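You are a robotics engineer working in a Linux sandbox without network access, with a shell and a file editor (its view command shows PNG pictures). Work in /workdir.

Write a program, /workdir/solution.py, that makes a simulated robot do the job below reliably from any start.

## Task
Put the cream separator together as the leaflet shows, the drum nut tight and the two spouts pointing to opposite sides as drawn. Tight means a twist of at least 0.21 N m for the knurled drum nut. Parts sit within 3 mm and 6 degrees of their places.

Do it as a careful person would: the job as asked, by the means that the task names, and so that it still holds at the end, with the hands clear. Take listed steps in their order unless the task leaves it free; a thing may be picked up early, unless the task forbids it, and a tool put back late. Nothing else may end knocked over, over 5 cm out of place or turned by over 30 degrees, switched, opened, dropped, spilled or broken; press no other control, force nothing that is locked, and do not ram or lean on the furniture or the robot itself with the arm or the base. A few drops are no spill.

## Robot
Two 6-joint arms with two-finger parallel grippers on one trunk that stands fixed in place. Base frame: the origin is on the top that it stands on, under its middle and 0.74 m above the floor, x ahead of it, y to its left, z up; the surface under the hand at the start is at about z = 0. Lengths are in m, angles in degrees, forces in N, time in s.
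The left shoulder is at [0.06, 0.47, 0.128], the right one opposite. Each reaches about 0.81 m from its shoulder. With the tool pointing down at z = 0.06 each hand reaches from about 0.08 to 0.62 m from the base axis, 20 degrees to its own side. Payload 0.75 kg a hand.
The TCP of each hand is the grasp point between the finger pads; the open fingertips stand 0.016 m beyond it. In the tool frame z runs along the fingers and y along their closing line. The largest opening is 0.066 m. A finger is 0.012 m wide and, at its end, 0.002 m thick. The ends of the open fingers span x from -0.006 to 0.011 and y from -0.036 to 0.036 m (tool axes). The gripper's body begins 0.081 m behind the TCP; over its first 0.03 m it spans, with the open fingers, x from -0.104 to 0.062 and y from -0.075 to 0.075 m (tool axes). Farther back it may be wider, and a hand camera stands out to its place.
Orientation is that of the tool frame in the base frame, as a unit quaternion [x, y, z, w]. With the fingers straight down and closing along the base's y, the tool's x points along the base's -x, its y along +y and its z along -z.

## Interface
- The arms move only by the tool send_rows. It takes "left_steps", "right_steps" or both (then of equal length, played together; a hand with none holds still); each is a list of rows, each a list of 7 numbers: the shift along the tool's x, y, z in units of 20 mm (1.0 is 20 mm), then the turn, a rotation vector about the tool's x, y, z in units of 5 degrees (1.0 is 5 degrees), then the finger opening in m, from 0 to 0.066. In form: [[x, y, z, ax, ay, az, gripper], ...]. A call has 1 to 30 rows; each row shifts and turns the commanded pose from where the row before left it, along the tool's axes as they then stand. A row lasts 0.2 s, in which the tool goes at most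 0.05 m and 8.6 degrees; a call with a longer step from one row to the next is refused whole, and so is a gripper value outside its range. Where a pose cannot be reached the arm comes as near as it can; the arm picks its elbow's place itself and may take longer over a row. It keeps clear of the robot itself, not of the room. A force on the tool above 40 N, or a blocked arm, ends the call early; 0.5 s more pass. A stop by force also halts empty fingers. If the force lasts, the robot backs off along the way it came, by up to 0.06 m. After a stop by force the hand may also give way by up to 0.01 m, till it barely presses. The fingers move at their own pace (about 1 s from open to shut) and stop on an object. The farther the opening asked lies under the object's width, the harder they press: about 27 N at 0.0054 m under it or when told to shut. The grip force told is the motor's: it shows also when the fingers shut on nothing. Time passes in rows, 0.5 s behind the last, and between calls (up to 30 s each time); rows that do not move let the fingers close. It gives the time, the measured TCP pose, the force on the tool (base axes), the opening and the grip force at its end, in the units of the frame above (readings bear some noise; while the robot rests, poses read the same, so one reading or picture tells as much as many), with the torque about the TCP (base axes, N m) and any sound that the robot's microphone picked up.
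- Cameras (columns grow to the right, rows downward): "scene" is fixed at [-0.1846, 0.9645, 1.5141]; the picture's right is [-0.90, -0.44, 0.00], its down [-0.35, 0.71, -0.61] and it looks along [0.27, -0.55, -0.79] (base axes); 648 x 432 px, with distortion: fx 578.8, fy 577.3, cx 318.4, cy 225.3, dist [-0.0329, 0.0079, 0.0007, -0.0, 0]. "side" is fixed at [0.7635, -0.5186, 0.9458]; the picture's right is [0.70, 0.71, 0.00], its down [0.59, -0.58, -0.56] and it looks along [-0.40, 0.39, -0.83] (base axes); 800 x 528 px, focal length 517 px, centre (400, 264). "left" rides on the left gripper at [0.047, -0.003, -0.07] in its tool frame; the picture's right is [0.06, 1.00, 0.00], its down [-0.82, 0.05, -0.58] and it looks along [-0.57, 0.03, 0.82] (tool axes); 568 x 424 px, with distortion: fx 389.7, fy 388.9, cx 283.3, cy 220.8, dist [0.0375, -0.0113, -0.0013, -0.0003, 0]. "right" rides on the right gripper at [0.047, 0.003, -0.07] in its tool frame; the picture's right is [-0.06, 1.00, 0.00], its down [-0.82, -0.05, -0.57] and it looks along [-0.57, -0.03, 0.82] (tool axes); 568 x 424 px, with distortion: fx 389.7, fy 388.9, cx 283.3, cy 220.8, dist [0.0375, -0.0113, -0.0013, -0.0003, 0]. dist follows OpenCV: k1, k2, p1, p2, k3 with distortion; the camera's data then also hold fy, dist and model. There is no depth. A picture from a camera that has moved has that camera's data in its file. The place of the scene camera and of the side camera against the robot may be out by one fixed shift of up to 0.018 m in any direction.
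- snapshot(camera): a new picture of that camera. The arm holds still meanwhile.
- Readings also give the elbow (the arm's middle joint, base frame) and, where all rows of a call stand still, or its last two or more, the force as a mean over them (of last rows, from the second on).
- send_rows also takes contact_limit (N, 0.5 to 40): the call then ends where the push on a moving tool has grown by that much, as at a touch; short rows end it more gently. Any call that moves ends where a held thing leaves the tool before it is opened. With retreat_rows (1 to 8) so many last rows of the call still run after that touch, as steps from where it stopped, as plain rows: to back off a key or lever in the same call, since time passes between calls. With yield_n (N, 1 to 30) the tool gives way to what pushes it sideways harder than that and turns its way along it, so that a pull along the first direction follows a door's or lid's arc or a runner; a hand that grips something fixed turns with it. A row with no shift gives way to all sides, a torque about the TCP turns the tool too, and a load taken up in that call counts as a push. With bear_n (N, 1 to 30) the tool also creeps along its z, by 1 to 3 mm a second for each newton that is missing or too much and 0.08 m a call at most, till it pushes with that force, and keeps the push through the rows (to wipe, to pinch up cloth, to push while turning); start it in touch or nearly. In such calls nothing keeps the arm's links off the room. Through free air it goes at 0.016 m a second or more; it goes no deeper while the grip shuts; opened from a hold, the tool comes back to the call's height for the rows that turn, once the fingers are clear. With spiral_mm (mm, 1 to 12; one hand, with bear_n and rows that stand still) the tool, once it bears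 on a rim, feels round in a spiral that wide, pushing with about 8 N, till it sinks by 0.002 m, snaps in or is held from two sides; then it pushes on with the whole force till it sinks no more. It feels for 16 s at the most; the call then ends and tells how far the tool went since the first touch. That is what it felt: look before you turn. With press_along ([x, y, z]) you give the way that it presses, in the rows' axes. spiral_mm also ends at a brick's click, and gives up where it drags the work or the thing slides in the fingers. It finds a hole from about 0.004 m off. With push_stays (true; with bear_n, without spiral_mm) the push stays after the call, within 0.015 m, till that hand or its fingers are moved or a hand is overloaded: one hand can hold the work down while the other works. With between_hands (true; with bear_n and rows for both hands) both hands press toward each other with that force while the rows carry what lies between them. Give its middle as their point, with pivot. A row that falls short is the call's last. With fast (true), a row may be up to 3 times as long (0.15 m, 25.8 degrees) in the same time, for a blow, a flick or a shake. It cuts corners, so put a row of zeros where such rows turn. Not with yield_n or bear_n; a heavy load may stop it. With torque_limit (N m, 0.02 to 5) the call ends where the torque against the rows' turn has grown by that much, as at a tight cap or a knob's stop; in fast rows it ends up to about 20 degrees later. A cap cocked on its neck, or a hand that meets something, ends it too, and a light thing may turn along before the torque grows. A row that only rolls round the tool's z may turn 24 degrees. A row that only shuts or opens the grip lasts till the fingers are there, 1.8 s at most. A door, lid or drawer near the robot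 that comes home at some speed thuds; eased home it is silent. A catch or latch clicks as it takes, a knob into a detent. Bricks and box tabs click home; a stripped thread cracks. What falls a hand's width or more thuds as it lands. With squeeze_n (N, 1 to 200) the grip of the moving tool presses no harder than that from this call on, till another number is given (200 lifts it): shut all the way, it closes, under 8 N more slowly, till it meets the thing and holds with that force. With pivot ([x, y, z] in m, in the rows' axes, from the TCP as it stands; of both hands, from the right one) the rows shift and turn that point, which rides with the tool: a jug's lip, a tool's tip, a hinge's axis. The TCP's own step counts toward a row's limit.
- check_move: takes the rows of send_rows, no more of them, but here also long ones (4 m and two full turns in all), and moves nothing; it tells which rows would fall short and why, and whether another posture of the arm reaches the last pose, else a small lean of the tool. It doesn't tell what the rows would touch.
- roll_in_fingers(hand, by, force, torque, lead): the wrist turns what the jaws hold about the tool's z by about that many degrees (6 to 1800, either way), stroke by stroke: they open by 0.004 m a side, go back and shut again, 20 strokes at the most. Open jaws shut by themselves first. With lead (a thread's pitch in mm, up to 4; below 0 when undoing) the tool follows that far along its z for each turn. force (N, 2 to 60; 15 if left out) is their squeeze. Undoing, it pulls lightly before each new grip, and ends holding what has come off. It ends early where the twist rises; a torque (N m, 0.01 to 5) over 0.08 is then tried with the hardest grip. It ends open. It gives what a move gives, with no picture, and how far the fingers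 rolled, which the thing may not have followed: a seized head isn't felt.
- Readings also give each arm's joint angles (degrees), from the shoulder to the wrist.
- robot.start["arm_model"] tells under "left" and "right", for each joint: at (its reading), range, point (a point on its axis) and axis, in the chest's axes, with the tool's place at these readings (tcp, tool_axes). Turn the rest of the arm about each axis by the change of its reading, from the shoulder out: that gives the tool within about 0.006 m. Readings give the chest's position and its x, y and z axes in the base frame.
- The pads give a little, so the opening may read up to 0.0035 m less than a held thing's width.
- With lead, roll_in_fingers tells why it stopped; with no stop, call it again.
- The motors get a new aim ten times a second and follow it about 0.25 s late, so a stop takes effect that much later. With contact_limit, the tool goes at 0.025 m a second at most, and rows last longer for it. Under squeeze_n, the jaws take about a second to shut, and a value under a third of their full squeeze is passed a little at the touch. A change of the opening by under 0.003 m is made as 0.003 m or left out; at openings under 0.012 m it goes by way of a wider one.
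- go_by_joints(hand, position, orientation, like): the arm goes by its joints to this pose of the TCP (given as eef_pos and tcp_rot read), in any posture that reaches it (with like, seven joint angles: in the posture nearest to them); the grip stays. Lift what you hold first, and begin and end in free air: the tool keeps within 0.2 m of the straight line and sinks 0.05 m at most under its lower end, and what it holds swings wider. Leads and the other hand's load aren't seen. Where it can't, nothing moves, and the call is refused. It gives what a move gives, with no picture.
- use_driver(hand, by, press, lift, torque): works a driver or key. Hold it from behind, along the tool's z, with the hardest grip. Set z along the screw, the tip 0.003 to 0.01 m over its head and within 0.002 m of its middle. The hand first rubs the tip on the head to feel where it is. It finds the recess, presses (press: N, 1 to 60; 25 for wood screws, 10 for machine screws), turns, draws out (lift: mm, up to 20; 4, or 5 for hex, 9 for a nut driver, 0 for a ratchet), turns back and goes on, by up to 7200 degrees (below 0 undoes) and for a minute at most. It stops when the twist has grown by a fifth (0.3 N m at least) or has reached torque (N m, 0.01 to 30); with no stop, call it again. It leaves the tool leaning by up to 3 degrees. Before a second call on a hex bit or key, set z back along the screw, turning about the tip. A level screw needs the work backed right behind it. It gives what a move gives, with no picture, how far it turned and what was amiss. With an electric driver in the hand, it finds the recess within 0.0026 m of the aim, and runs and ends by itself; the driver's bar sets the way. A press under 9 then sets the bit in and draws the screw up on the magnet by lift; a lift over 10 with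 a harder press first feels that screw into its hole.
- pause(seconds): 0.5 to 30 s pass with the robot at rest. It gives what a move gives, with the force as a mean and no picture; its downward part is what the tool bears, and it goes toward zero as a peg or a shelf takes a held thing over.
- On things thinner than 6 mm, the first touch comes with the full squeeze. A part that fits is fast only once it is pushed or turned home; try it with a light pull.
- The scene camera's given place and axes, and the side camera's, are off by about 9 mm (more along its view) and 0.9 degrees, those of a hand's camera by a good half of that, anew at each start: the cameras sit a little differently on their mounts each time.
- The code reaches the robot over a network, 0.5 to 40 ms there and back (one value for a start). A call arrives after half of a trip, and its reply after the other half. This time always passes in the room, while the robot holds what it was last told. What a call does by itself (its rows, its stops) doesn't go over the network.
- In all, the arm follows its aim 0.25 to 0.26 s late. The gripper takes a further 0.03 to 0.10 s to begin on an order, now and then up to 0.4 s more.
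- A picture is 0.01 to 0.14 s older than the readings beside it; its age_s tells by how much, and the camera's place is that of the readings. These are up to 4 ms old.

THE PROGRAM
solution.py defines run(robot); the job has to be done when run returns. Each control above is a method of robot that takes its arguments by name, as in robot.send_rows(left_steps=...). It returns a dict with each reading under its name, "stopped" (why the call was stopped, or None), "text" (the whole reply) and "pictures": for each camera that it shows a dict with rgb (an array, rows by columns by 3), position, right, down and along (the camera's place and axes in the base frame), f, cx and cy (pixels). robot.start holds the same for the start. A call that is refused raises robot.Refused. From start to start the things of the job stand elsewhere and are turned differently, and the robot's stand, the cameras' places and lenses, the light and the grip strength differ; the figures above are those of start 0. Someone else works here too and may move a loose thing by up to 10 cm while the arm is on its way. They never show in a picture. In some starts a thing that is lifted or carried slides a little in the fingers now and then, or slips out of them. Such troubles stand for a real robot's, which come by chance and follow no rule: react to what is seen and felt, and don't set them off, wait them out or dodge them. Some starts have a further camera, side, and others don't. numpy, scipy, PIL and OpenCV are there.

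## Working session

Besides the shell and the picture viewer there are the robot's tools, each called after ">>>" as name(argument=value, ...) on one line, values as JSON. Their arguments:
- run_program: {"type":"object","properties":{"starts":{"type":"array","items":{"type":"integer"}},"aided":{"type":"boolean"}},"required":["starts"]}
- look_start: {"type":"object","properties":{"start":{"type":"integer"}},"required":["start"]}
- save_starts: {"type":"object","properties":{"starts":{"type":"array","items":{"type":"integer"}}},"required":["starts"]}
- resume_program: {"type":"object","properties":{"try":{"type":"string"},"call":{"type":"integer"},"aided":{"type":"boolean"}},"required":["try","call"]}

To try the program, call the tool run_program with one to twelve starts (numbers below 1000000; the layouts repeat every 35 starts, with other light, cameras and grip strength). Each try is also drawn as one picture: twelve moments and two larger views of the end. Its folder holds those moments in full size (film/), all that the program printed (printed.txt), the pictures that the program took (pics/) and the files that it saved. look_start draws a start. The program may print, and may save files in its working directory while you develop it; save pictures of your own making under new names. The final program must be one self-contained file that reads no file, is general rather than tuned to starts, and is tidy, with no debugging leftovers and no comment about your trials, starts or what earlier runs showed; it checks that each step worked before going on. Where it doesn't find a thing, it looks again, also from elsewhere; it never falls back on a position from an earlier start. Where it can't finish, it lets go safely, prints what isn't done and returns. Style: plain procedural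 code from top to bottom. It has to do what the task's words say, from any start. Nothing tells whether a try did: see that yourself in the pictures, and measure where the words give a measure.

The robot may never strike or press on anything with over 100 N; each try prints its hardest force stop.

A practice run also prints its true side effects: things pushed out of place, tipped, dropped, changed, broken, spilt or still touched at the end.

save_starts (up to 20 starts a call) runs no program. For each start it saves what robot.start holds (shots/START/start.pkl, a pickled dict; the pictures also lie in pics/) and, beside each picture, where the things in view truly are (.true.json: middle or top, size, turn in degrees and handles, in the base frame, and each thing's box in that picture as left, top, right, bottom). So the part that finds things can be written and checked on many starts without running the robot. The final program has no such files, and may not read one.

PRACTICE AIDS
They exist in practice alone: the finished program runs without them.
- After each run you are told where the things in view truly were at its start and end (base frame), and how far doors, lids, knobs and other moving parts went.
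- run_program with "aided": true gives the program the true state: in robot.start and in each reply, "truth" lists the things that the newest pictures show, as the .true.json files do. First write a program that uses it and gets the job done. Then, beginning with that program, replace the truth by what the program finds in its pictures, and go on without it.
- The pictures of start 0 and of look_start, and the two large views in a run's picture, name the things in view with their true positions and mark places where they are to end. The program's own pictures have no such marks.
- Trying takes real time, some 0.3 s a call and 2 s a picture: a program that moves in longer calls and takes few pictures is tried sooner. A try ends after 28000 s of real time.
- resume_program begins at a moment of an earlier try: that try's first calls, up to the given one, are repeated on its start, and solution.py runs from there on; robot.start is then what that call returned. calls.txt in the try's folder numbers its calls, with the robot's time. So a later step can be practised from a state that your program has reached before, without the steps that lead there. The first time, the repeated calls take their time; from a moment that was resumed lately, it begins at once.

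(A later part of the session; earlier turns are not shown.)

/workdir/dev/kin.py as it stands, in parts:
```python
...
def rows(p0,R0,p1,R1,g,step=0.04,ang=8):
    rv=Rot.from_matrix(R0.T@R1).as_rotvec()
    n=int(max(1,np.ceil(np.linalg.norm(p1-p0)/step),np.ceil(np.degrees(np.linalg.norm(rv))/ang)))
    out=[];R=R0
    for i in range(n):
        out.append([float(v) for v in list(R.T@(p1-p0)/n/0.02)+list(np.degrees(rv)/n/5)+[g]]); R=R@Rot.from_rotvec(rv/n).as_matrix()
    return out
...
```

>>> run_program(starts=[11,12,14,15,17,19,20,21,22,23,24,26])

```text
start 11: the program ran to its end; ended at 541 s after 266 calls; force stops 0; side effects: none; picture: runs/020_start11/film.png
truly, at the start (base frame, m): drum bottom middle [0.242, 0.183, 0.05], turned -93.0 degrees; drum seal middle [0.304, 0.052, 0.018], turned -109.0 degrees; milk distributor middle [0.189, 0.311, 0.027], turned 17.0 degrees; cone disc middle [0.353, 0.341, 0.028], turned -88.0 degrees; cone disc middle [0.355, 0.261, 0.028], turned -88.0 degrees; cone disc middle [0.357, 0.181, 0.028], turned -88.0 degrees; cone disc middle [0.433, 0.343, 0.028], turned -88.0 degrees; cone disc middle [0.435, 0.263, 0.028], turned -88.0 degrees; cone disc middle [0.437, 0.183, 0.028], turned -88.0 degrees; cone disc middle [0.513, 0.345, 0.028], turned -88.0 degrees; cone disc middle [0.515, 0.265, 0.028], turned -88.0 degrees; brass top disc middle [0.517, 0.185, 0.032], turned -88.0 degrees; drum hood middle [0.657, 0.298, 0.031], turned -176.0 degrees; skim milk spout middle [0.219, -0.2, 0.034], turned -3.0 degrees; cream spout middle [0.439, -0.187, 0.027], turned -95.0 degrees; float chamber middle [0.288, -0.381, 0.019], turned 117.0 degrees
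truly, at the end (base frame, m): drum bottom middle [0.41, -0.02, 0.117], turned -90.0 degrees; drum seal middle [0.41, -0.02, 0.09], turned -138.0 degrees; milk distributor middle [0.189, 0.311, 0.027], turned 17.0 degrees; cone disc middle [0.353, 0.341, 0.028], turned -88.0 degrees; cone disc middle [0.355, 0.261, 0.028], turned -88.0 degrees; cone disc middle [0.357, 0.181, 0.028], turned -88.0 degrees; cone disc middle [0.433, 0.343, 0.028], turned -88.0 degrees; cone disc middle [0.435, 0.263, 0.028], turned -88.0 degrees; cone disc middle [0.437, 0.183, 0.028], turned -88.0 degrees; cone disc middle [0.513, 0.345, 0.028], turned -88.0 degrees; cone disc middle [0.515, 0.265, 0.028], turned -88.0 degrees; brass top disc middle [0.517, 0.185, 0.032], turned -88.0 degrees; drum hood middle [0.41, -0.02, 0.123], turned 143.0 degrees; skim milk spout middle [0.219, -0.2, 0.034], turned -3.0 degrees; cream spout middle [0.439, -0.187, 0.027], turned -95.0 degrees; float chamber middle [0.288, -0.381, 0.019], turned 117.0 degrees
Not done, from the nut on: the nut is not found.
calls 266 t 541.0 cpu 36 steps 3

start 12: the program ran to its end; ended at 57 s after 32 calls; force stops 0; side effects: none; picture: runs/020_start12/film.png
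truly, at the start (base frame, m): drum bottom middle [0.404, -0.093, 0.05], turned 98.0 degrees; drum seal middle [0.138, -0.053, 0.018], turned -89.0 degrees; milk distributor middle [0.226, -0.161, 0.027], turned 172.0 degrees; cone disc middle [0.252, 0.365, 0.028], turned -87.0 degrees; cone disc middle [0.256, 0.285, 0.028], turned -87.0 degrees; cone disc middle [0.26, 0.205, 0.028], turned -87.0 degrees; cone disc middle [0.331, 0.369, 0.028], turned -87.0 degrees; cone disc middle [0.336, 0.289, 0.028], turned -87.0 degrees; cone disc middle [0.34, 0.209, 0.028], turned -87.0 degrees; cone disc middle [0.411, 0.374, 0.028], turned -87.0 degrees; cone disc middle [0.416, 0.294, 0.028], turned -87.0 degrees; brass top disc middle [0.42, 0.214, 0.032], turned -87.0 degrees; drum hood middle [0.397, 0.089, 0.031], turned -62.0 degrees; skim milk spout middle [0.198, -0.331, 0.034], turned -79.0 degrees; cream spout middle [0.34, -0.242, 0.027], turned 91.0 degrees; float chamber middle [0.297, -0.588, 0.019], turned 128.0 degrees
truly, at the end (base frame, m): drum bottom middle [0.404, -0.093, 0.05], turned 98.0 degrees; drum seal middle [0.138, -0.053, 0.018], turned -89.0 degrees; milk distributor middle [0.226, -0.161, 0.027], turned 172.0 degrees; cone disc middle [0.252, 0.365, 0.028], turned -87.0 degrees; cone disc middle [0.256, 0.285, 0.028], turned -87.0 degrees; cone disc middle [0.26, 0.205, 0.028], turned -87.0 degrees; cone disc middle [0.331, 0.369, 0.028], turned -87.0 degrees; cone disc middle [0.336, 0.289, 0.028], turned -87.0 degrees; cone disc middle [0.34, 0.209, 0.028], turned -87.0 degrees; cone disc middle [0.411, 0.374, 0.028], turned -87.0 degrees; cone disc middle [0.416, 0.294, 0.028], turned -87.0 degrees; brass top disc middle [0.42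, 0.214, 0.032], turned -87.0 degrees; drum hood middle [0.397, 0.089, 0.031], turned -62.0 degrees; skim milk spout middle [0.198, -0.331, 0.034], turned -79.0 degrees; cream spout middle [0.34, -0.242, 0.027], turned 91.0 degrees; float chamber middle [0.297, -0.588, 0.019], turned 128.0 degrees
Traceback (most recent call last):
  File "solution.py", line 2004, in run
    try: globals().get('experiment', _run)(robot)
         ~~~~~~~~~~~~~~~~~~~~~~~~~~~~~~~~~^^^^^^^
  File "solution.py", line 1862, in run
    survey(w)
    ~~~~~~^^^
  File "solution.py", line 1922, in g
    r = f(*a, **k)
  File "solution.py", line 1318, in survey
    find_base(w, arm)
    ~~~~~~~~~^^^^^^^^
  File "solution.py", line 1307, in find_base
    raise Mishap(f"the {arm.hand} hand does not find the base")
<run_path>.Mishap: the left hand does not find the base

calls 32 t 56.8 cpu 6 steps 0

start 14: the program ran to its end; ended at 240 s after 130 calls; force stops 0; side effects: none; picture: runs/020_start14/film.png
truly, at the start (base frame, m): drum bottom middle [0.156, -0.07, 0.05], turned -164.0 degrees; drum seal middle [0.275, -0.064, 0.018], turned -114.0 degrees; milk distributor middle [0.64, 0.249, 0.027], turned -83.0 degrees; cone disc middle [0.34, 0.335, 0.028], turned -90.0 degrees; cone disc middle [0.34, 0.255, 0.028], turned -90.0 degrees; cone disc middle [0.34, 0.175, 0.028], turned -90.0 degrees; cone disc middle [0.42, 0.335, 0.028], turned -90.0 degrees; cone disc middle [0.42, 0.255, 0.028], turned -90.0 degrees; cone disc middle [0.42, 0.175, 0.028], turned -90.0 degrees; cone disc middle [0.5, 0.335, 0.028], turned -90.0 degrees; cone disc middle [0.5, 0.255, 0.028], turned -90.0 degrees; brass top disc middle [0.5, 0.175, 0.032], turned -90.0 degrees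; drum hood middle [0.209, 0.237, 0.031], turned -77.0 degrees; skim milk spout middle [0.326, -0.29, 0.034], turned -92.0 degrees; cream spout middle [0.448, -0.241, 0.027], turned -88.0 degrees; float chamber middle [0.304, -0.477, 0.019], turned 29.0 degrees
truly, at the end (base frame, m): drum bottom middle [0.41, -0.07, 0.117], turned -180.0 degrees; drum seal middle [0.41, -0.07, 0.09], turned -150.0 degrees; milk distributor middle [0.64, 0.249, 0.027], turned -83.0 degrees; cone disc middle [0.34, 0.335, 0.028], turned -90.0 degrees; cone disc middle [0.34, 0.255, 0.028], turned -90.0 degrees; cone disc middle [0.34, 0.175, 0.028], turned -90.0 degrees; cone disc middle [0.42, 0.335, 0.028], turned -90.0 degrees; cone disc middle [0.42, 0.255, 0.028], turned -90.0 degrees; cone disc middle [0.42, 0.175, 0.028], turned -90.0 degrees; cone disc middle [0.5, 0.335, 0.028], turned -90.0 degrees; cone disc middle [0.5, 0.255, 0.028], turned -90.0 degrees; brass top disc middle [0.5, 0.175, 0.032], turned -90.0 degrees; drum hood middle [0.209, 0.237, 0.031], turned -77.0 degrees; skim milk spout middle [0.326, -0.29, 0.034], turned -92.0 degrees; cream spout middle [0.448, -0.241, 0.027], turned -88.0 degrees; float chamber middle [0.304, -0.477, 0.019], turned 29.0 degrees
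Not done, from the seal on: the seal is out of reach.
calls 130 t 239.5 cpu 34 steps 1

start 15: the program ran to its end; ended at 517 s after 248 calls; force stops 0; side effects: none; picture: runs/020_start15/film.png
truly, at the start (base frame, m): drum bottom middle [0.153, 0.096, 0.05], turned -99.0 degrees; drum seal middle [0.216, -0.087, 0.018], turned -58.0 degrees; milk distributor middle [0.356, 0.053, 0.027], turned -49.0 degrees; cone disc middle [0.35, 0.305, 0.028], turned -84.0 degrees; cone disc middle [0.358, 0.226, 0.028], turned -84.0 degrees; cone disc middle [0.366, 0.146, 0.028], turned -84.0 degrees; cone disc middle [0.43, 0.313, 0.028], turned -84.0 degrees; cone disc middle [0.437, 0.233, 0.028], turned -84.0 degrees; cone disc middle [0.445, 0.154, 0.028], turned -84.0 degrees; cone disc middle [0.509, 0.321, 0.028], turned -84.0 degrees; cone disc middle [0.517, 0.241, 0.028], turned -84.0 degrees; brass top disc middle [0.525, 0.162, 0.032], turned -84.0 degrees; drum hood middle [0.532, 0.049, 0.031], turned 142.0 degrees; skim milk spout middle [0.206, -0.279, 0.034], turned 104.0 degrees; cream spout middle [0.455, -0.256, 0.027], turned -93.0 degrees; float chamber middle [0.364, -0.422, 0.019], turned 176.0 degrees
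truly, at the end (base frame, m): drum bottom middle [0.41, -0.07, 0.117], turned -90.0 degrees; drum seal middle [0.41, -0.07, 0.09], turned 36.0 degrees; milk distributor middle [0.356, 0.053, 0.027], turned -49.0 degrees; cone disc middle [0.35, 0.305, 0.028], turned -84.0 degrees; cone disc middle [0.358, 0.226, 0.028], turned -84.0 degrees; cone disc middle [0.366, 0.146, 0.028], turned -84.0 degrees; cone disc middle [0.43, 0.313, 0.028], turned -84.0 degrees; cone disc middle [0.437, 0.233, 0.028], turned -84.0 degrees; cone disc middle [0.445, 0.154, 0.028], turned -84.0 degrees; cone disc middle [0.509, 0.321, 0.028], turned -84.0 degrees; cone disc middle [0.517, 0.241, 0.028], turned -84.0 degrees; brass top disc middle [0.525, 0.162, 0.032], turned -84.0 degrees; drum hood middle [0.41, -0.07, 0.123], turned 134.0 degrees; skim milk spout middle [0.206, -0.279, 0.034], turned 104.0 degrees; cream spout middle [0.455, -0.256, 0.027], turned -93.0 degrees; float chamber middle [0.364, -0.422, 0.019], turned 176.0 degrees
Not done, from the nut on: the nut is not found.
calls 248 t 517.4 cpu 36 steps 3

start 17: the program ran to its end; ended at 639 s after 333 calls; force stops 0; side effects: none; picture: runs/020_start17/film.png
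truly, at the start (base frame, m): drum bottom middle [0.183, -0.09, 0.05], turned 132.0 degrees; drum seal middle [0.29, 0.041, 0.018], turned -96.0 degrees; milk distributor middle [0.567, 0.428, 0.027], turned 89.0 degrees; cone disc middle [0.319, 0.472, 0.028], turned -95.0 degrees; cone disc middle [0.312, 0.393, 0.028], turned -95.0 degrees; cone disc middle [0.306, 0.313, 0.028], turned -95.0 degrees; cone disc middle [0.398, 0.466, 0.028], turned -95.0 degrees; cone disc middle [0.392, 0.386, 0.028], turned -95.0 degrees; cone disc middle [0.385, 0.306, 0.028], turned -95.0 degrees; cone disc middle [0.478, 0.459, 0.028], turned -95.0 degrees; cone disc middle [0.472, 0.38, 0.028], turned -95.0 degrees; brass top disc middle [0.465, 0.3, 0.032], turned -95.0 degrees; drum hood middle [0.353, 0.175, 0.031], turned 138.0 degrees; skim milk spout middle [0.297, -0.197, 0.034], turned -92.0 degrees; cream spout middle [0.445, -0.202, 0.027], turned -83.0 degrees; float chamber middle [0.232, -0.373, 0.019], turned 92.0 degrees
truly, at the end (base frame, m): drum bottom middle [0.41, 0.03, 0.117], turned 180.0 degrees; drum seal middle [0.41, 0.03, 0.09], turned -41.0 degrees; milk distributor middle [0.567, 0.428, 0.027], turned 89.0 degrees; cone disc middle [0.319, 0.472, 0.028], turned -95.0 degrees; cone disc middle [0.312, 0.393, 0.028], turned -95.0 degrees; cone disc middle [0.306, 0.313, 0.028], turned -95.0 degrees; cone disc middle [0.398, 0.466, 0.028], turned -95.0 degrees; cone disc middle [0.392, 0.386, 0.028], turned -95.0 degrees; cone disc middle [0.385, 0.306, 0.028], turned -95.0 degrees; cone disc middle [0.478, 0.459, 0.028], turned -95.0 degrees; cone disc middle [0.472, 0.38, 0.028], turned -95.0 degrees; brass top disc middle [0.465, 0.3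, 0.032], turned -95.0 degrees; drum hood middle [0.41, 0.029, 0.123], turned 131.0 degrees; skim milk spout middle [0.297, -0.197, 0.034], turned -92.0 degrees; cream spout middle [0.445, -0.202, 0.027], turned -83.0 degrees; float chamber middle [0.232, -0.373, 0.019], turned 92.0 degrees
Not done, from the nut on: the nut is not found.
calls 333 t 639.3 cpu 45 steps 3

start 19: the program ran to its end; ended at 369 s after 206 calls; force stops 0; side effects: none; picture: runs/020_start19/film.png
truly, at the start (base frame, m): drum bottom middle [0.147, 0.166, 0.05], turned -151.0 degrees; drum seal middle [0.301, 0.012, 0.018], turned -96.0 degrees; milk distributor middle [0.396, 0.112, 0.027], turned -170.0 degrees; cone disc middle [0.343, 0.399, 0.028], turned -88.0 degrees; cone disc middle [0.346, 0.319, 0.028], turned -88.0 degrees; cone disc middle [0.349, 0.239, 0.028], turned -88.0 degrees; cone disc middle [0.423, 0.402, 0.028], turned -88.0 degrees; cone disc middle [0.426, 0.322, 0.028], turned -88.0 degrees; cone disc middle [0.429, 0.242, 0.028], turned -88.0 degrees; cone disc middle [0.503, 0.405, 0.028], turned -88.0 degrees; cone disc middle [0.506, 0.325, 0.028], turned -88.0 degrees; brass top disc middle [0.509, 0.245, 0.032], turned -88.0 degrees; drum hood middle [0.507, 0.078, 0.031], turned -77.0 degrees; skim milk spout middle [0.195, -0.221, 0.034], turned -141.0 degrees; cream spout middle [0.379, -0.191, 0.027], turned -97.0 degrees; float chamber middle [0.225, -0.463, 0.019], turned 145.0 degrees
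truly, at the end (base frame, m): drum bottom middle [0.41, -0.02, 0.117], turned 180.0 degrees; drum seal middle [0.41, -0.02, 0.09], turned -51.0 degrees; milk distributor middle [0.396, 0.112, 0.027], turned -170.0 degrees; cone disc middle [0.343, 0.399, 0.028], turned -88.0 degrees; cone disc middle [0.346, 0.319, 0.028], turned -88.0 degrees; cone disc middle [0.349, 0.239, 0.028], turned -88.0 degrees; cone disc middle [0.423, 0.402, 0.028], turned -88.0 degrees; cone disc middle [0.426, 0.322, 0.028], turned -88.0 degrees; cone disc middle [0.429, 0.242, 0.028], turned -88.0 degrees; cone disc middle [0.503, 0.405, 0.028], turned -88.0 degrees; cone disc middle [0.506, 0.325, 0.028], turned -88.0 degrees; brass top disc middle [0.509, 0.245, 0.032], turned -88.0 degrees; drum hood middle [0.41, -0.02, 0.123], turned -85.0 degrees; skim milk spout middle [0.195, -0.221, 0.034], turned -141.0 degrees; cream spout middle [0.379, -0.191, 0.027], turned -97.0 degrees; float chamber middle [0.225, -0.463, 0.019], turned 145.0 degrees
Not done, from the nut on: the nut is not found.
calls 206 t 369.4 cpu 41 steps 3

start 20: the program ran to its end; ended at 345 s after 194 calls; force stops 0; side effects: none; picture: runs/020_start20/film.png
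truly, at the start (base frame, m): drum bottom middle [0.216, 0.167, 0.05], turned 67.0 degrees; drum seal middle [0.245, 0.039, 0.018], turned -102.0 degrees; milk distributor middle [0.329, -0.065, 0.027], turned 128.0 degrees; cone disc middle [0.368, 0.482, 0.028], turned -102.0 degrees; cone disc middle [0.352, 0.403, 0.028], turned -102.0 degrees; cone disc middle [0.336, 0.325, 0.028], turned -102.0 degrees; cone disc middle [0.447, 0.465, 0.028], turned -102.0 degrees; cone disc middle [0.431, 0.387, 0.028], turned -102.0 degrees; cone disc middle [0.415, 0.309, 0.028], turned -102.0 degrees; cone disc middle [0.525, 0.449, 0.028], turned -102.0 degrees; cone disc middle [0.509, 0.371, 0.028], turned -102.0 degrees; brass top disc middle [0.493, 0.293, 0.032], turned -102.0 degrees; drum hood middle [0.355, 0.151, 0.031], turned 23.0 degrees; skim milk spout middle [0.171, -0.125, 0.034], turned 108.0 degrees; cream spout middle [0.434, -0.148, 0.027], turned -91.0 degrees; float chamber middle [0.195, -0.349, 0.019], turned -34.0 degrees
truly, at the end (base frame, m): drum bottom middle [0.216, 0.167, 0.05], turned 67.0 degrees; drum seal middle [0.245, 0.039, 0.018], turned -102.0 degrees; milk distributor middle [0.329, -0.065, 0.027], turned 128.0 degrees; cone disc middle [0.368, 0.482, 0.028], turned -102.0 degrees; cone disc middle [0.352, 0.403, 0.028], turned -102.0 degrees; cone disc middle [0.336, 0.325, 0.028], turned -102.0 degrees; cone disc middle [0.447, 0.465, 0.028], turned -102.0 degrees; cone disc middle [0.431, 0.387, 0.028], turned -102.0 degrees; cone disc middle [0.415, 0.309, 0.028], turned -102.0 degrees; cone disc middle [0.525, 0.449, 0.028], turned -102.0 degrees; cone disc middle [0.509, 0.371, 0.028], turned -102.0 degrees; brass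 top disc middle [0.493, 0.293, 0.032], turned -102.0 degrees; drum hood middle [0.355, 0.151, 0.031], turned 23.0 degrees; skim milk spout middle [0.411, 0.063, 0.099], turned 88.0 degrees; cream spout middle [0.411, -0.002, 0.151], turned -90.0 degrees; float chamber middle [0.41, 0.031, 0.19], turned 32.0 degrees
calls 194 t 344.8 cpu 41 steps 6

start 21: the program ran to its end; ended at 325 s after 181 calls; force stops 0; side effects: none; picture: runs/020_start21/film.png
truly, at the start (base frame, m): drum bottom middle [0.483, -0.013, 0.05], turned -84.0 degrees; drum seal middle [0.339, 0.086, 0.018], turned -78.0 degrees; milk distributor middle [0.463, 0.069, 0.027], turned 159.0 degrees; cone disc middle [0.341, 0.361, 0.028], turned -90.0 degrees; cone disc middle [0.341, 0.281, 0.028], turned -90.0 degrees; cone disc middle [0.34, 0.201, 0.028], turned -90.0 degrees; cone disc middle [0.421, 0.36, 0.028], turned -90.0 degrees; cone disc middle [0.421, 0.28, 0.028], turned -90.0 degrees; cone disc middle [0.42, 0.2, 0.028], turned -90.0 degrees; cone disc middle [0.501, 0.36, 0.028], turned -90.0 degrees; cone disc middle [0.501, 0.28, 0.028], turned -90.0 degrees; brass top disc middle [0.5, 0.2, 0.032], turned -90.0 degrees; drum hood middle [0.666, 0.21, 0.031], turned 173.0 degrees; skim milk spout middle [0.273, -0.064, 0.034], turned -93.0 degrees; cream spout middle [0.46, -0.243, 0.027], turned -86.0 degrees; float chamber middle [0.297, -0.438, 0.019], turned 63.0 degrees
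truly, at the end (base frame, m): drum bottom middle [0.483, -0.013, 0.05], turned -84.0 degrees; drum seal middle [0.339, 0.086, 0.018], turned -78.0 degrees; milk distributor middle [0.463, 0.069, 0.027], turned 159.0 degrees; cone disc middle [0.341, 0.361, 0.028], turned -90.0 degrees; cone disc middle [0.341, 0.281, 0.028], turned -90.0 degrees; cone disc middle [0.34, 0.201, 0.028], turned -90.0 degrees; cone disc middle [0.421, 0.36, 0.028], turned -90.0 degrees; cone disc middle [0.421, 0.28, 0.028], turned -90.0 degrees; cone disc middle [0.42, 0.2, 0.028], turned -90.0 degrees; cone disc middle [0.501, 0.36, 0.028], turned -90.0 degrees; cone disc middle [0.501, 0.28, 0.028], turned -90.0 degrees; brass top disc middle [0.5, 0.2, 0.032], turned -90.0 degrees; drum hood middle [0.666, 0.21, 0.031], turned 173.0 degrees; skim milk spout middle [0.41, -0.037, 0.099], turned 90.0 degrees; cream spout middle [0.407, -0.102, 0.151], turned -95.0 degrees; float chamber middle [0.41, -0.069, 0.19], turned 141.0 degrees
calls 181 t 324.7 cpu 38 steps 6

start 22: the program ran to its end; ended at 331 s after 182 calls; force stops 0; side effects: wj tap is still touched; picture: runs/020_start22/film.png
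truly, at the start (base frame, m): drum bottom middle [0.108, -0.004, 0.05], turned 55.0 degrees; drum seal middle [0.233, -0.063, 0.018], turned -99.0 degrees; milk distributor middle [0.238, 0.141, 0.027], turned -110.0 degrees; cone disc middle [0.273, 0.417, 0.028], turned -98.0 degrees; cone disc middle [0.261, 0.338, 0.028], turned -98.0 degrees; cone disc middle [0.249, 0.259, 0.028], turned -98.0 degrees; cone disc middle [0.352, 0.406, 0.028], turned -98.0 degrees; cone disc middle [0.34, 0.327, 0.028], turned -98.0 degrees; cone disc middle [0.328, 0.247, 0.028], turned -98.0 degrees; cone disc middle [0.431, 0.394, 0.028], turned -98.0 degrees; cone disc middle [0.419, 0.315, 0.028], turned -98.0 degrees; brass top disc middle [0.408, 0.236, 0.032], turned -98.0 degrees; drum hood middle [0.435, 0.089, 0.031], turned -130.0 degrees; skim milk spout middle [0.27, -0.223, 0.034], turned -90.0 degrees; cream spout middle [0.395, -0.174, 0.027], turned -93.0 degrees; float chamber middle [0.331, -0.448, 0.019], turned -82.0 degrees
truly, at the end (base frame, m): drum bottom middle [0.108, -0.004, 0.05], turned 55.0 degrees; drum seal middle [0.233, -0.063, 0.018], turned -99.0 degrees; milk distributor middle [0.238, 0.141, 0.027], turned -110.0 degrees; cone disc middle [0.273, 0.417, 0.028], turned -98.0 degrees; cone disc middle [0.261, 0.338, 0.028], turned -98.0 degrees; cone disc middle [0.249, 0.259, 0.028], turned -98.0 degrees; cone disc middle [0.352, 0.406, 0.028], turned -98.0 degrees; cone disc middle [0.34, 0.327, 0.028], turned -98.0 degrees; cone disc middle [0.328, 0.247, 0.028], turned -98.0 degrees; cone disc middle [0.431, 0.394, 0.028], turned -98.0 degrees; cone disc middle [0.419, 0.315, 0.028], turned -98.0 degrees; brass top disc middle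 [0.408, 0.236, 0.032], turned -98.0 degrees; drum hood middle [0.435, 0.089, 0.031], turned -130.0 degrees; skim milk spout middle [0.362, 0.013, 0.099], turned 88.0 degrees; cream spout middle [0.361, -0.052, 0.151], turned -89.0 degrees; float chamber middle [0.361, -0.019, 0.19], turned -24.0 degrees
Not done, from the tap on: there is no clear way.
calls 182 t 330.7 cpu 39 steps 5

start 23: the program ran to its end; ended at 132 s after 75 calls; force stops 0; side effects: none; picture: runs/020_start23/film.png
truly, at the start (base frame, m): drum bottom middle [0.141, -0.034, 0.05], turned -105.0 degrees; drum seal middle [0.253, -0.007, 0.018], turned -77.0 degrees; milk distributor middle [0.272, 0.093, 0.027], turned -136.0 degrees; cone disc middle [0.257, 0.346, 0.028], turned -75.0 degrees; cone disc middle [0.278, 0.269, 0.028], turned -75.0 degrees; cone disc middle [0.298, 0.191, 0.028], turned -75.0 degrees; cone disc middle [0.334, 0.367, 0.028], turned -75.0 degrees; cone disc middle [0.355, 0.289, 0.028], turned -75.0 degrees; cone disc middle [0.376, 0.212, 0.028], turned -75.0 degrees; cone disc middle [0.412, 0.387, 0.028], turned -75.0 degrees; cone disc middle [0.432, 0.31, 0.028], turned -75.0 degrees; brass top disc middle [0.453, 0.233, 0.032], turned -75.0 degrees; drum hood middle [0.44, 0.07, 0.031], turned -117.0 degrees; skim milk spout middle [0.236, -0.259, 0.034], turned 149.0 degrees; cream spout middle [0.429, -0.301, 0.027], turned -84.0 degrees; float chamber middle [0.316, -0.546, 0.019], turned 116.0 degrees
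truly, at the end (base frame, m): drum bottom middle [0.141, -0.034, 0.05], turned -105.0 degrees; drum seal middle [0.253, -0.006, 0.018], turned -78.0 degrees; milk distributor middle [0.272, 0.093, 0.027], turned -136.0 degrees; cone disc middle [0.257, 0.346, 0.028], turned -75.0 degrees; cone disc middle [0.278, 0.269, 0.028], turned -75.0 degrees; cone disc middle [0.298, 0.191, 0.028], turned -75.0 degrees; cone disc middle [0.334, 0.367, 0.028], turned -75.0 degrees; cone disc middle [0.355, 0.289, 0.028], turned -75.0 degrees; cone disc middle [0.376, 0.212, 0.028], turned -75.0 degrees; cone disc middle [0.412, 0.387, 0.028], turned -75.0 degrees; cone disc middle [0.432, 0.31, 0.028], turned -75.0 degrees; brass top disc middle [0.453, 0.233, 0.032], turned -75.0 degrees; drum hood middle [0.44, 0.07, 0.031], turned -117.0 degrees; skim milk spout middle [0.287, -0.113, 0.043], turned 104.0 degrees; cream spout middle [0.429, -0.301, 0.027], turned -84.0 degrees; float chamber middle [0.316, -0.546, 0.019], turned 116.0 degrees
Not done, from the skim spout on: the skim spout is not found.
calls 75 t 131.8 cpu 20 steps 0

start 24: the program ran to its end; ended at 266 s after 143 calls; force stops 0; side effects: wj float is still touched; picture: runs/020_start24/film.png
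truly, at the start (base frame, m): drum bottom middle [0.166, 0.183, 0.05], turned 178.0 degrees; drum seal middle [0.257, 0.01, 0.018], turned -79.0 degrees; milk distributor middle [0.29, 0.107, 0.027], turned 93.0 degrees; cone disc middle [0.357, 0.379, 0.028], turned -85.0 degrees; cone disc middle [0.364, 0.299, 0.028], turned -85.0 degrees; cone disc middle [0.372, 0.22, 0.028], turned -85.0 degrees; cone disc middle [0.437, 0.386, 0.028], turned -85.0 degrees; cone disc middle [0.444, 0.306, 0.028], turned -85.0 degrees; cone disc middle [0.451, 0.227, 0.028], turned -85.0 degrees; cone disc middle [0.516, 0.393, 0.028], turned -85.0 degrees; cone disc middle [0.524, 0.314, 0.028], turned -85.0 degrees; brass top disc middle [0.531, 0.234, 0.032], turned -85.0 degrees; drum hood middle [0.443, 0.109, 0.031], turned 35.0 degrees; skim milk spout middle [0.351, -0.216, 0.034], turned -53.0 degrees; cream spout middle [0.534, -0.384, 0.027], turned -86.0 degrees; float chamber middle [0.173, -0.225, 0.019], turned -56.0 degrees
truly, at the end (base frame, m): drum bottom middle [0.166, 0.183, 0.05], turned 178.0 degrees; drum seal middle [0.257, 0.01, 0.018], turned -79.0 degrees; milk distributor middle [0.29, 0.107, 0.027], turned 93.0 degrees; cone disc middle [0.357, 0.379, 0.028], turned -85.0 degrees; cone disc middle [0.364, 0.299, 0.028], turned -85.0 degrees; cone disc middle [0.372, 0.22, 0.028], turned -85.0 degrees; cone disc middle [0.437, 0.386, 0.028], turned -85.0 degrees; cone disc middle [0.444, 0.306, 0.028], turned -85.0 degrees; cone disc middle [0.451, 0.227, 0.028], turned -85.0 degrees; cone disc middle [0.516, 0.393, 0.028], turned -85.0 degrees; cone disc middle [0.524, 0.314, 0.028], turned -85.0 degrees; brass top disc middle [0.531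, 0.234, 0.032], turned -85.0 degrees; drum hood middle [0.443, 0.109, 0.031], turned 35.0 degrees; skim milk spout middle [0.41, 0.013, 0.099], turned 90.0 degrees; cream spout middle [0.409, -0.052, 0.152], turned -90.0 degrees; float chamber middle [0.409, -0.019, 0.19], turned -57.0 degrees
Not done, from the float on: there is no clear way.
calls 143 t 265.5 cpu 41 steps 3

start 26: the program ran to its end; ended at 275 s after 153 calls; force stops 0; side effects: wj tank is still touched; picture: runs/020_start26/film.png
truly, at the start (base frame, m): drum bottom middle [0.313, 0.085, 0.05], turned -101.0 degrees; drum seal middle [0.175, -0.069, 0.018], turned -84.0 degrees; milk distributor middle [0.162, 0.03, 0.027], turned -58.0 degrees; cone disc middle [0.228, 0.36, 0.028], turned -80.0 degrees; cone disc middle [0.242, 0.282, 0.028], turned -80.0 degrees; cone disc middle [0.256, 0.203, 0.028], turned -80.0 degrees; cone disc middle [0.306, 0.375, 0.028], turned -80.0 degrees; cone disc middle [0.32, 0.296, 0.028], turned -80.0 degrees; cone disc middle [0.335, 0.217, 0.028], turned -80.0 degrees; cone disc middle [0.385, 0.389, 0.028], turned -80.0 degrees; cone disc middle [0.399, 0.31, 0.028], turned -80.0 degrees; brass top disc middle [0.413, 0.231, 0.032], turned -80.0 degrees; drum hood middle [0.577, 0.264, 0.031], turned -57.0 degrees; skim milk spout middle [0.09, -0.24, 0.034], turned -87.0 degrees; cream spout middle [0.328, -0.208, 0.027], turned 152.0 degrees; float chamber middle [0.259, -0.38, 0.019], turned -105.0 degrees
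truly, at the end (base frame, m): drum bottom middle [0.313, 0.085, 0.05], turned -101.0 degrees; drum seal middle [0.175, -0.069, 0.018], turned -84.0 degrees; milk distributor middle [0.162, 0.03, 0.027], turned -58.0 degrees; cone disc middle [0.228, 0.36, 0.028], turned -80.0 degrees; cone disc middle [0.242, 0.282, 0.028], turned -80.0 degrees; cone disc middle [0.256, 0.203, 0.028], turned -80.0 degrees; cone disc middle [0.306, 0.375, 0.028], turned -80.0 degrees; cone disc middle [0.32, 0.296, 0.028], turned -80.0 degrees; cone disc middle [0.335, 0.217, 0.028], turned -80.0 degrees; cone disc middle [0.385, 0.389, 0.028], turned -80.0 degrees; cone disc middle [0.399, 0.31, 0.028], turned -80.0 degrees; brass top disc middle [0.413, 0.231, 0.032], turned -80.0 degrees; drum hood middle [0.577, 0.264, 0.031], turned -57.0 degrees; skim milk spout middle [0.362, 0.013, 0.099], turned 88.0 degrees; cream spout middle [0.359, -0.052, 0.152], turned -92.0 degrees; float chamber middle [0.361, -0.02, 0.19], turned -95.0 degrees
Not done, from the bowl on: the fingers did not get the bowl.
calls 153 t 274.9 cpu 33 steps 4
```

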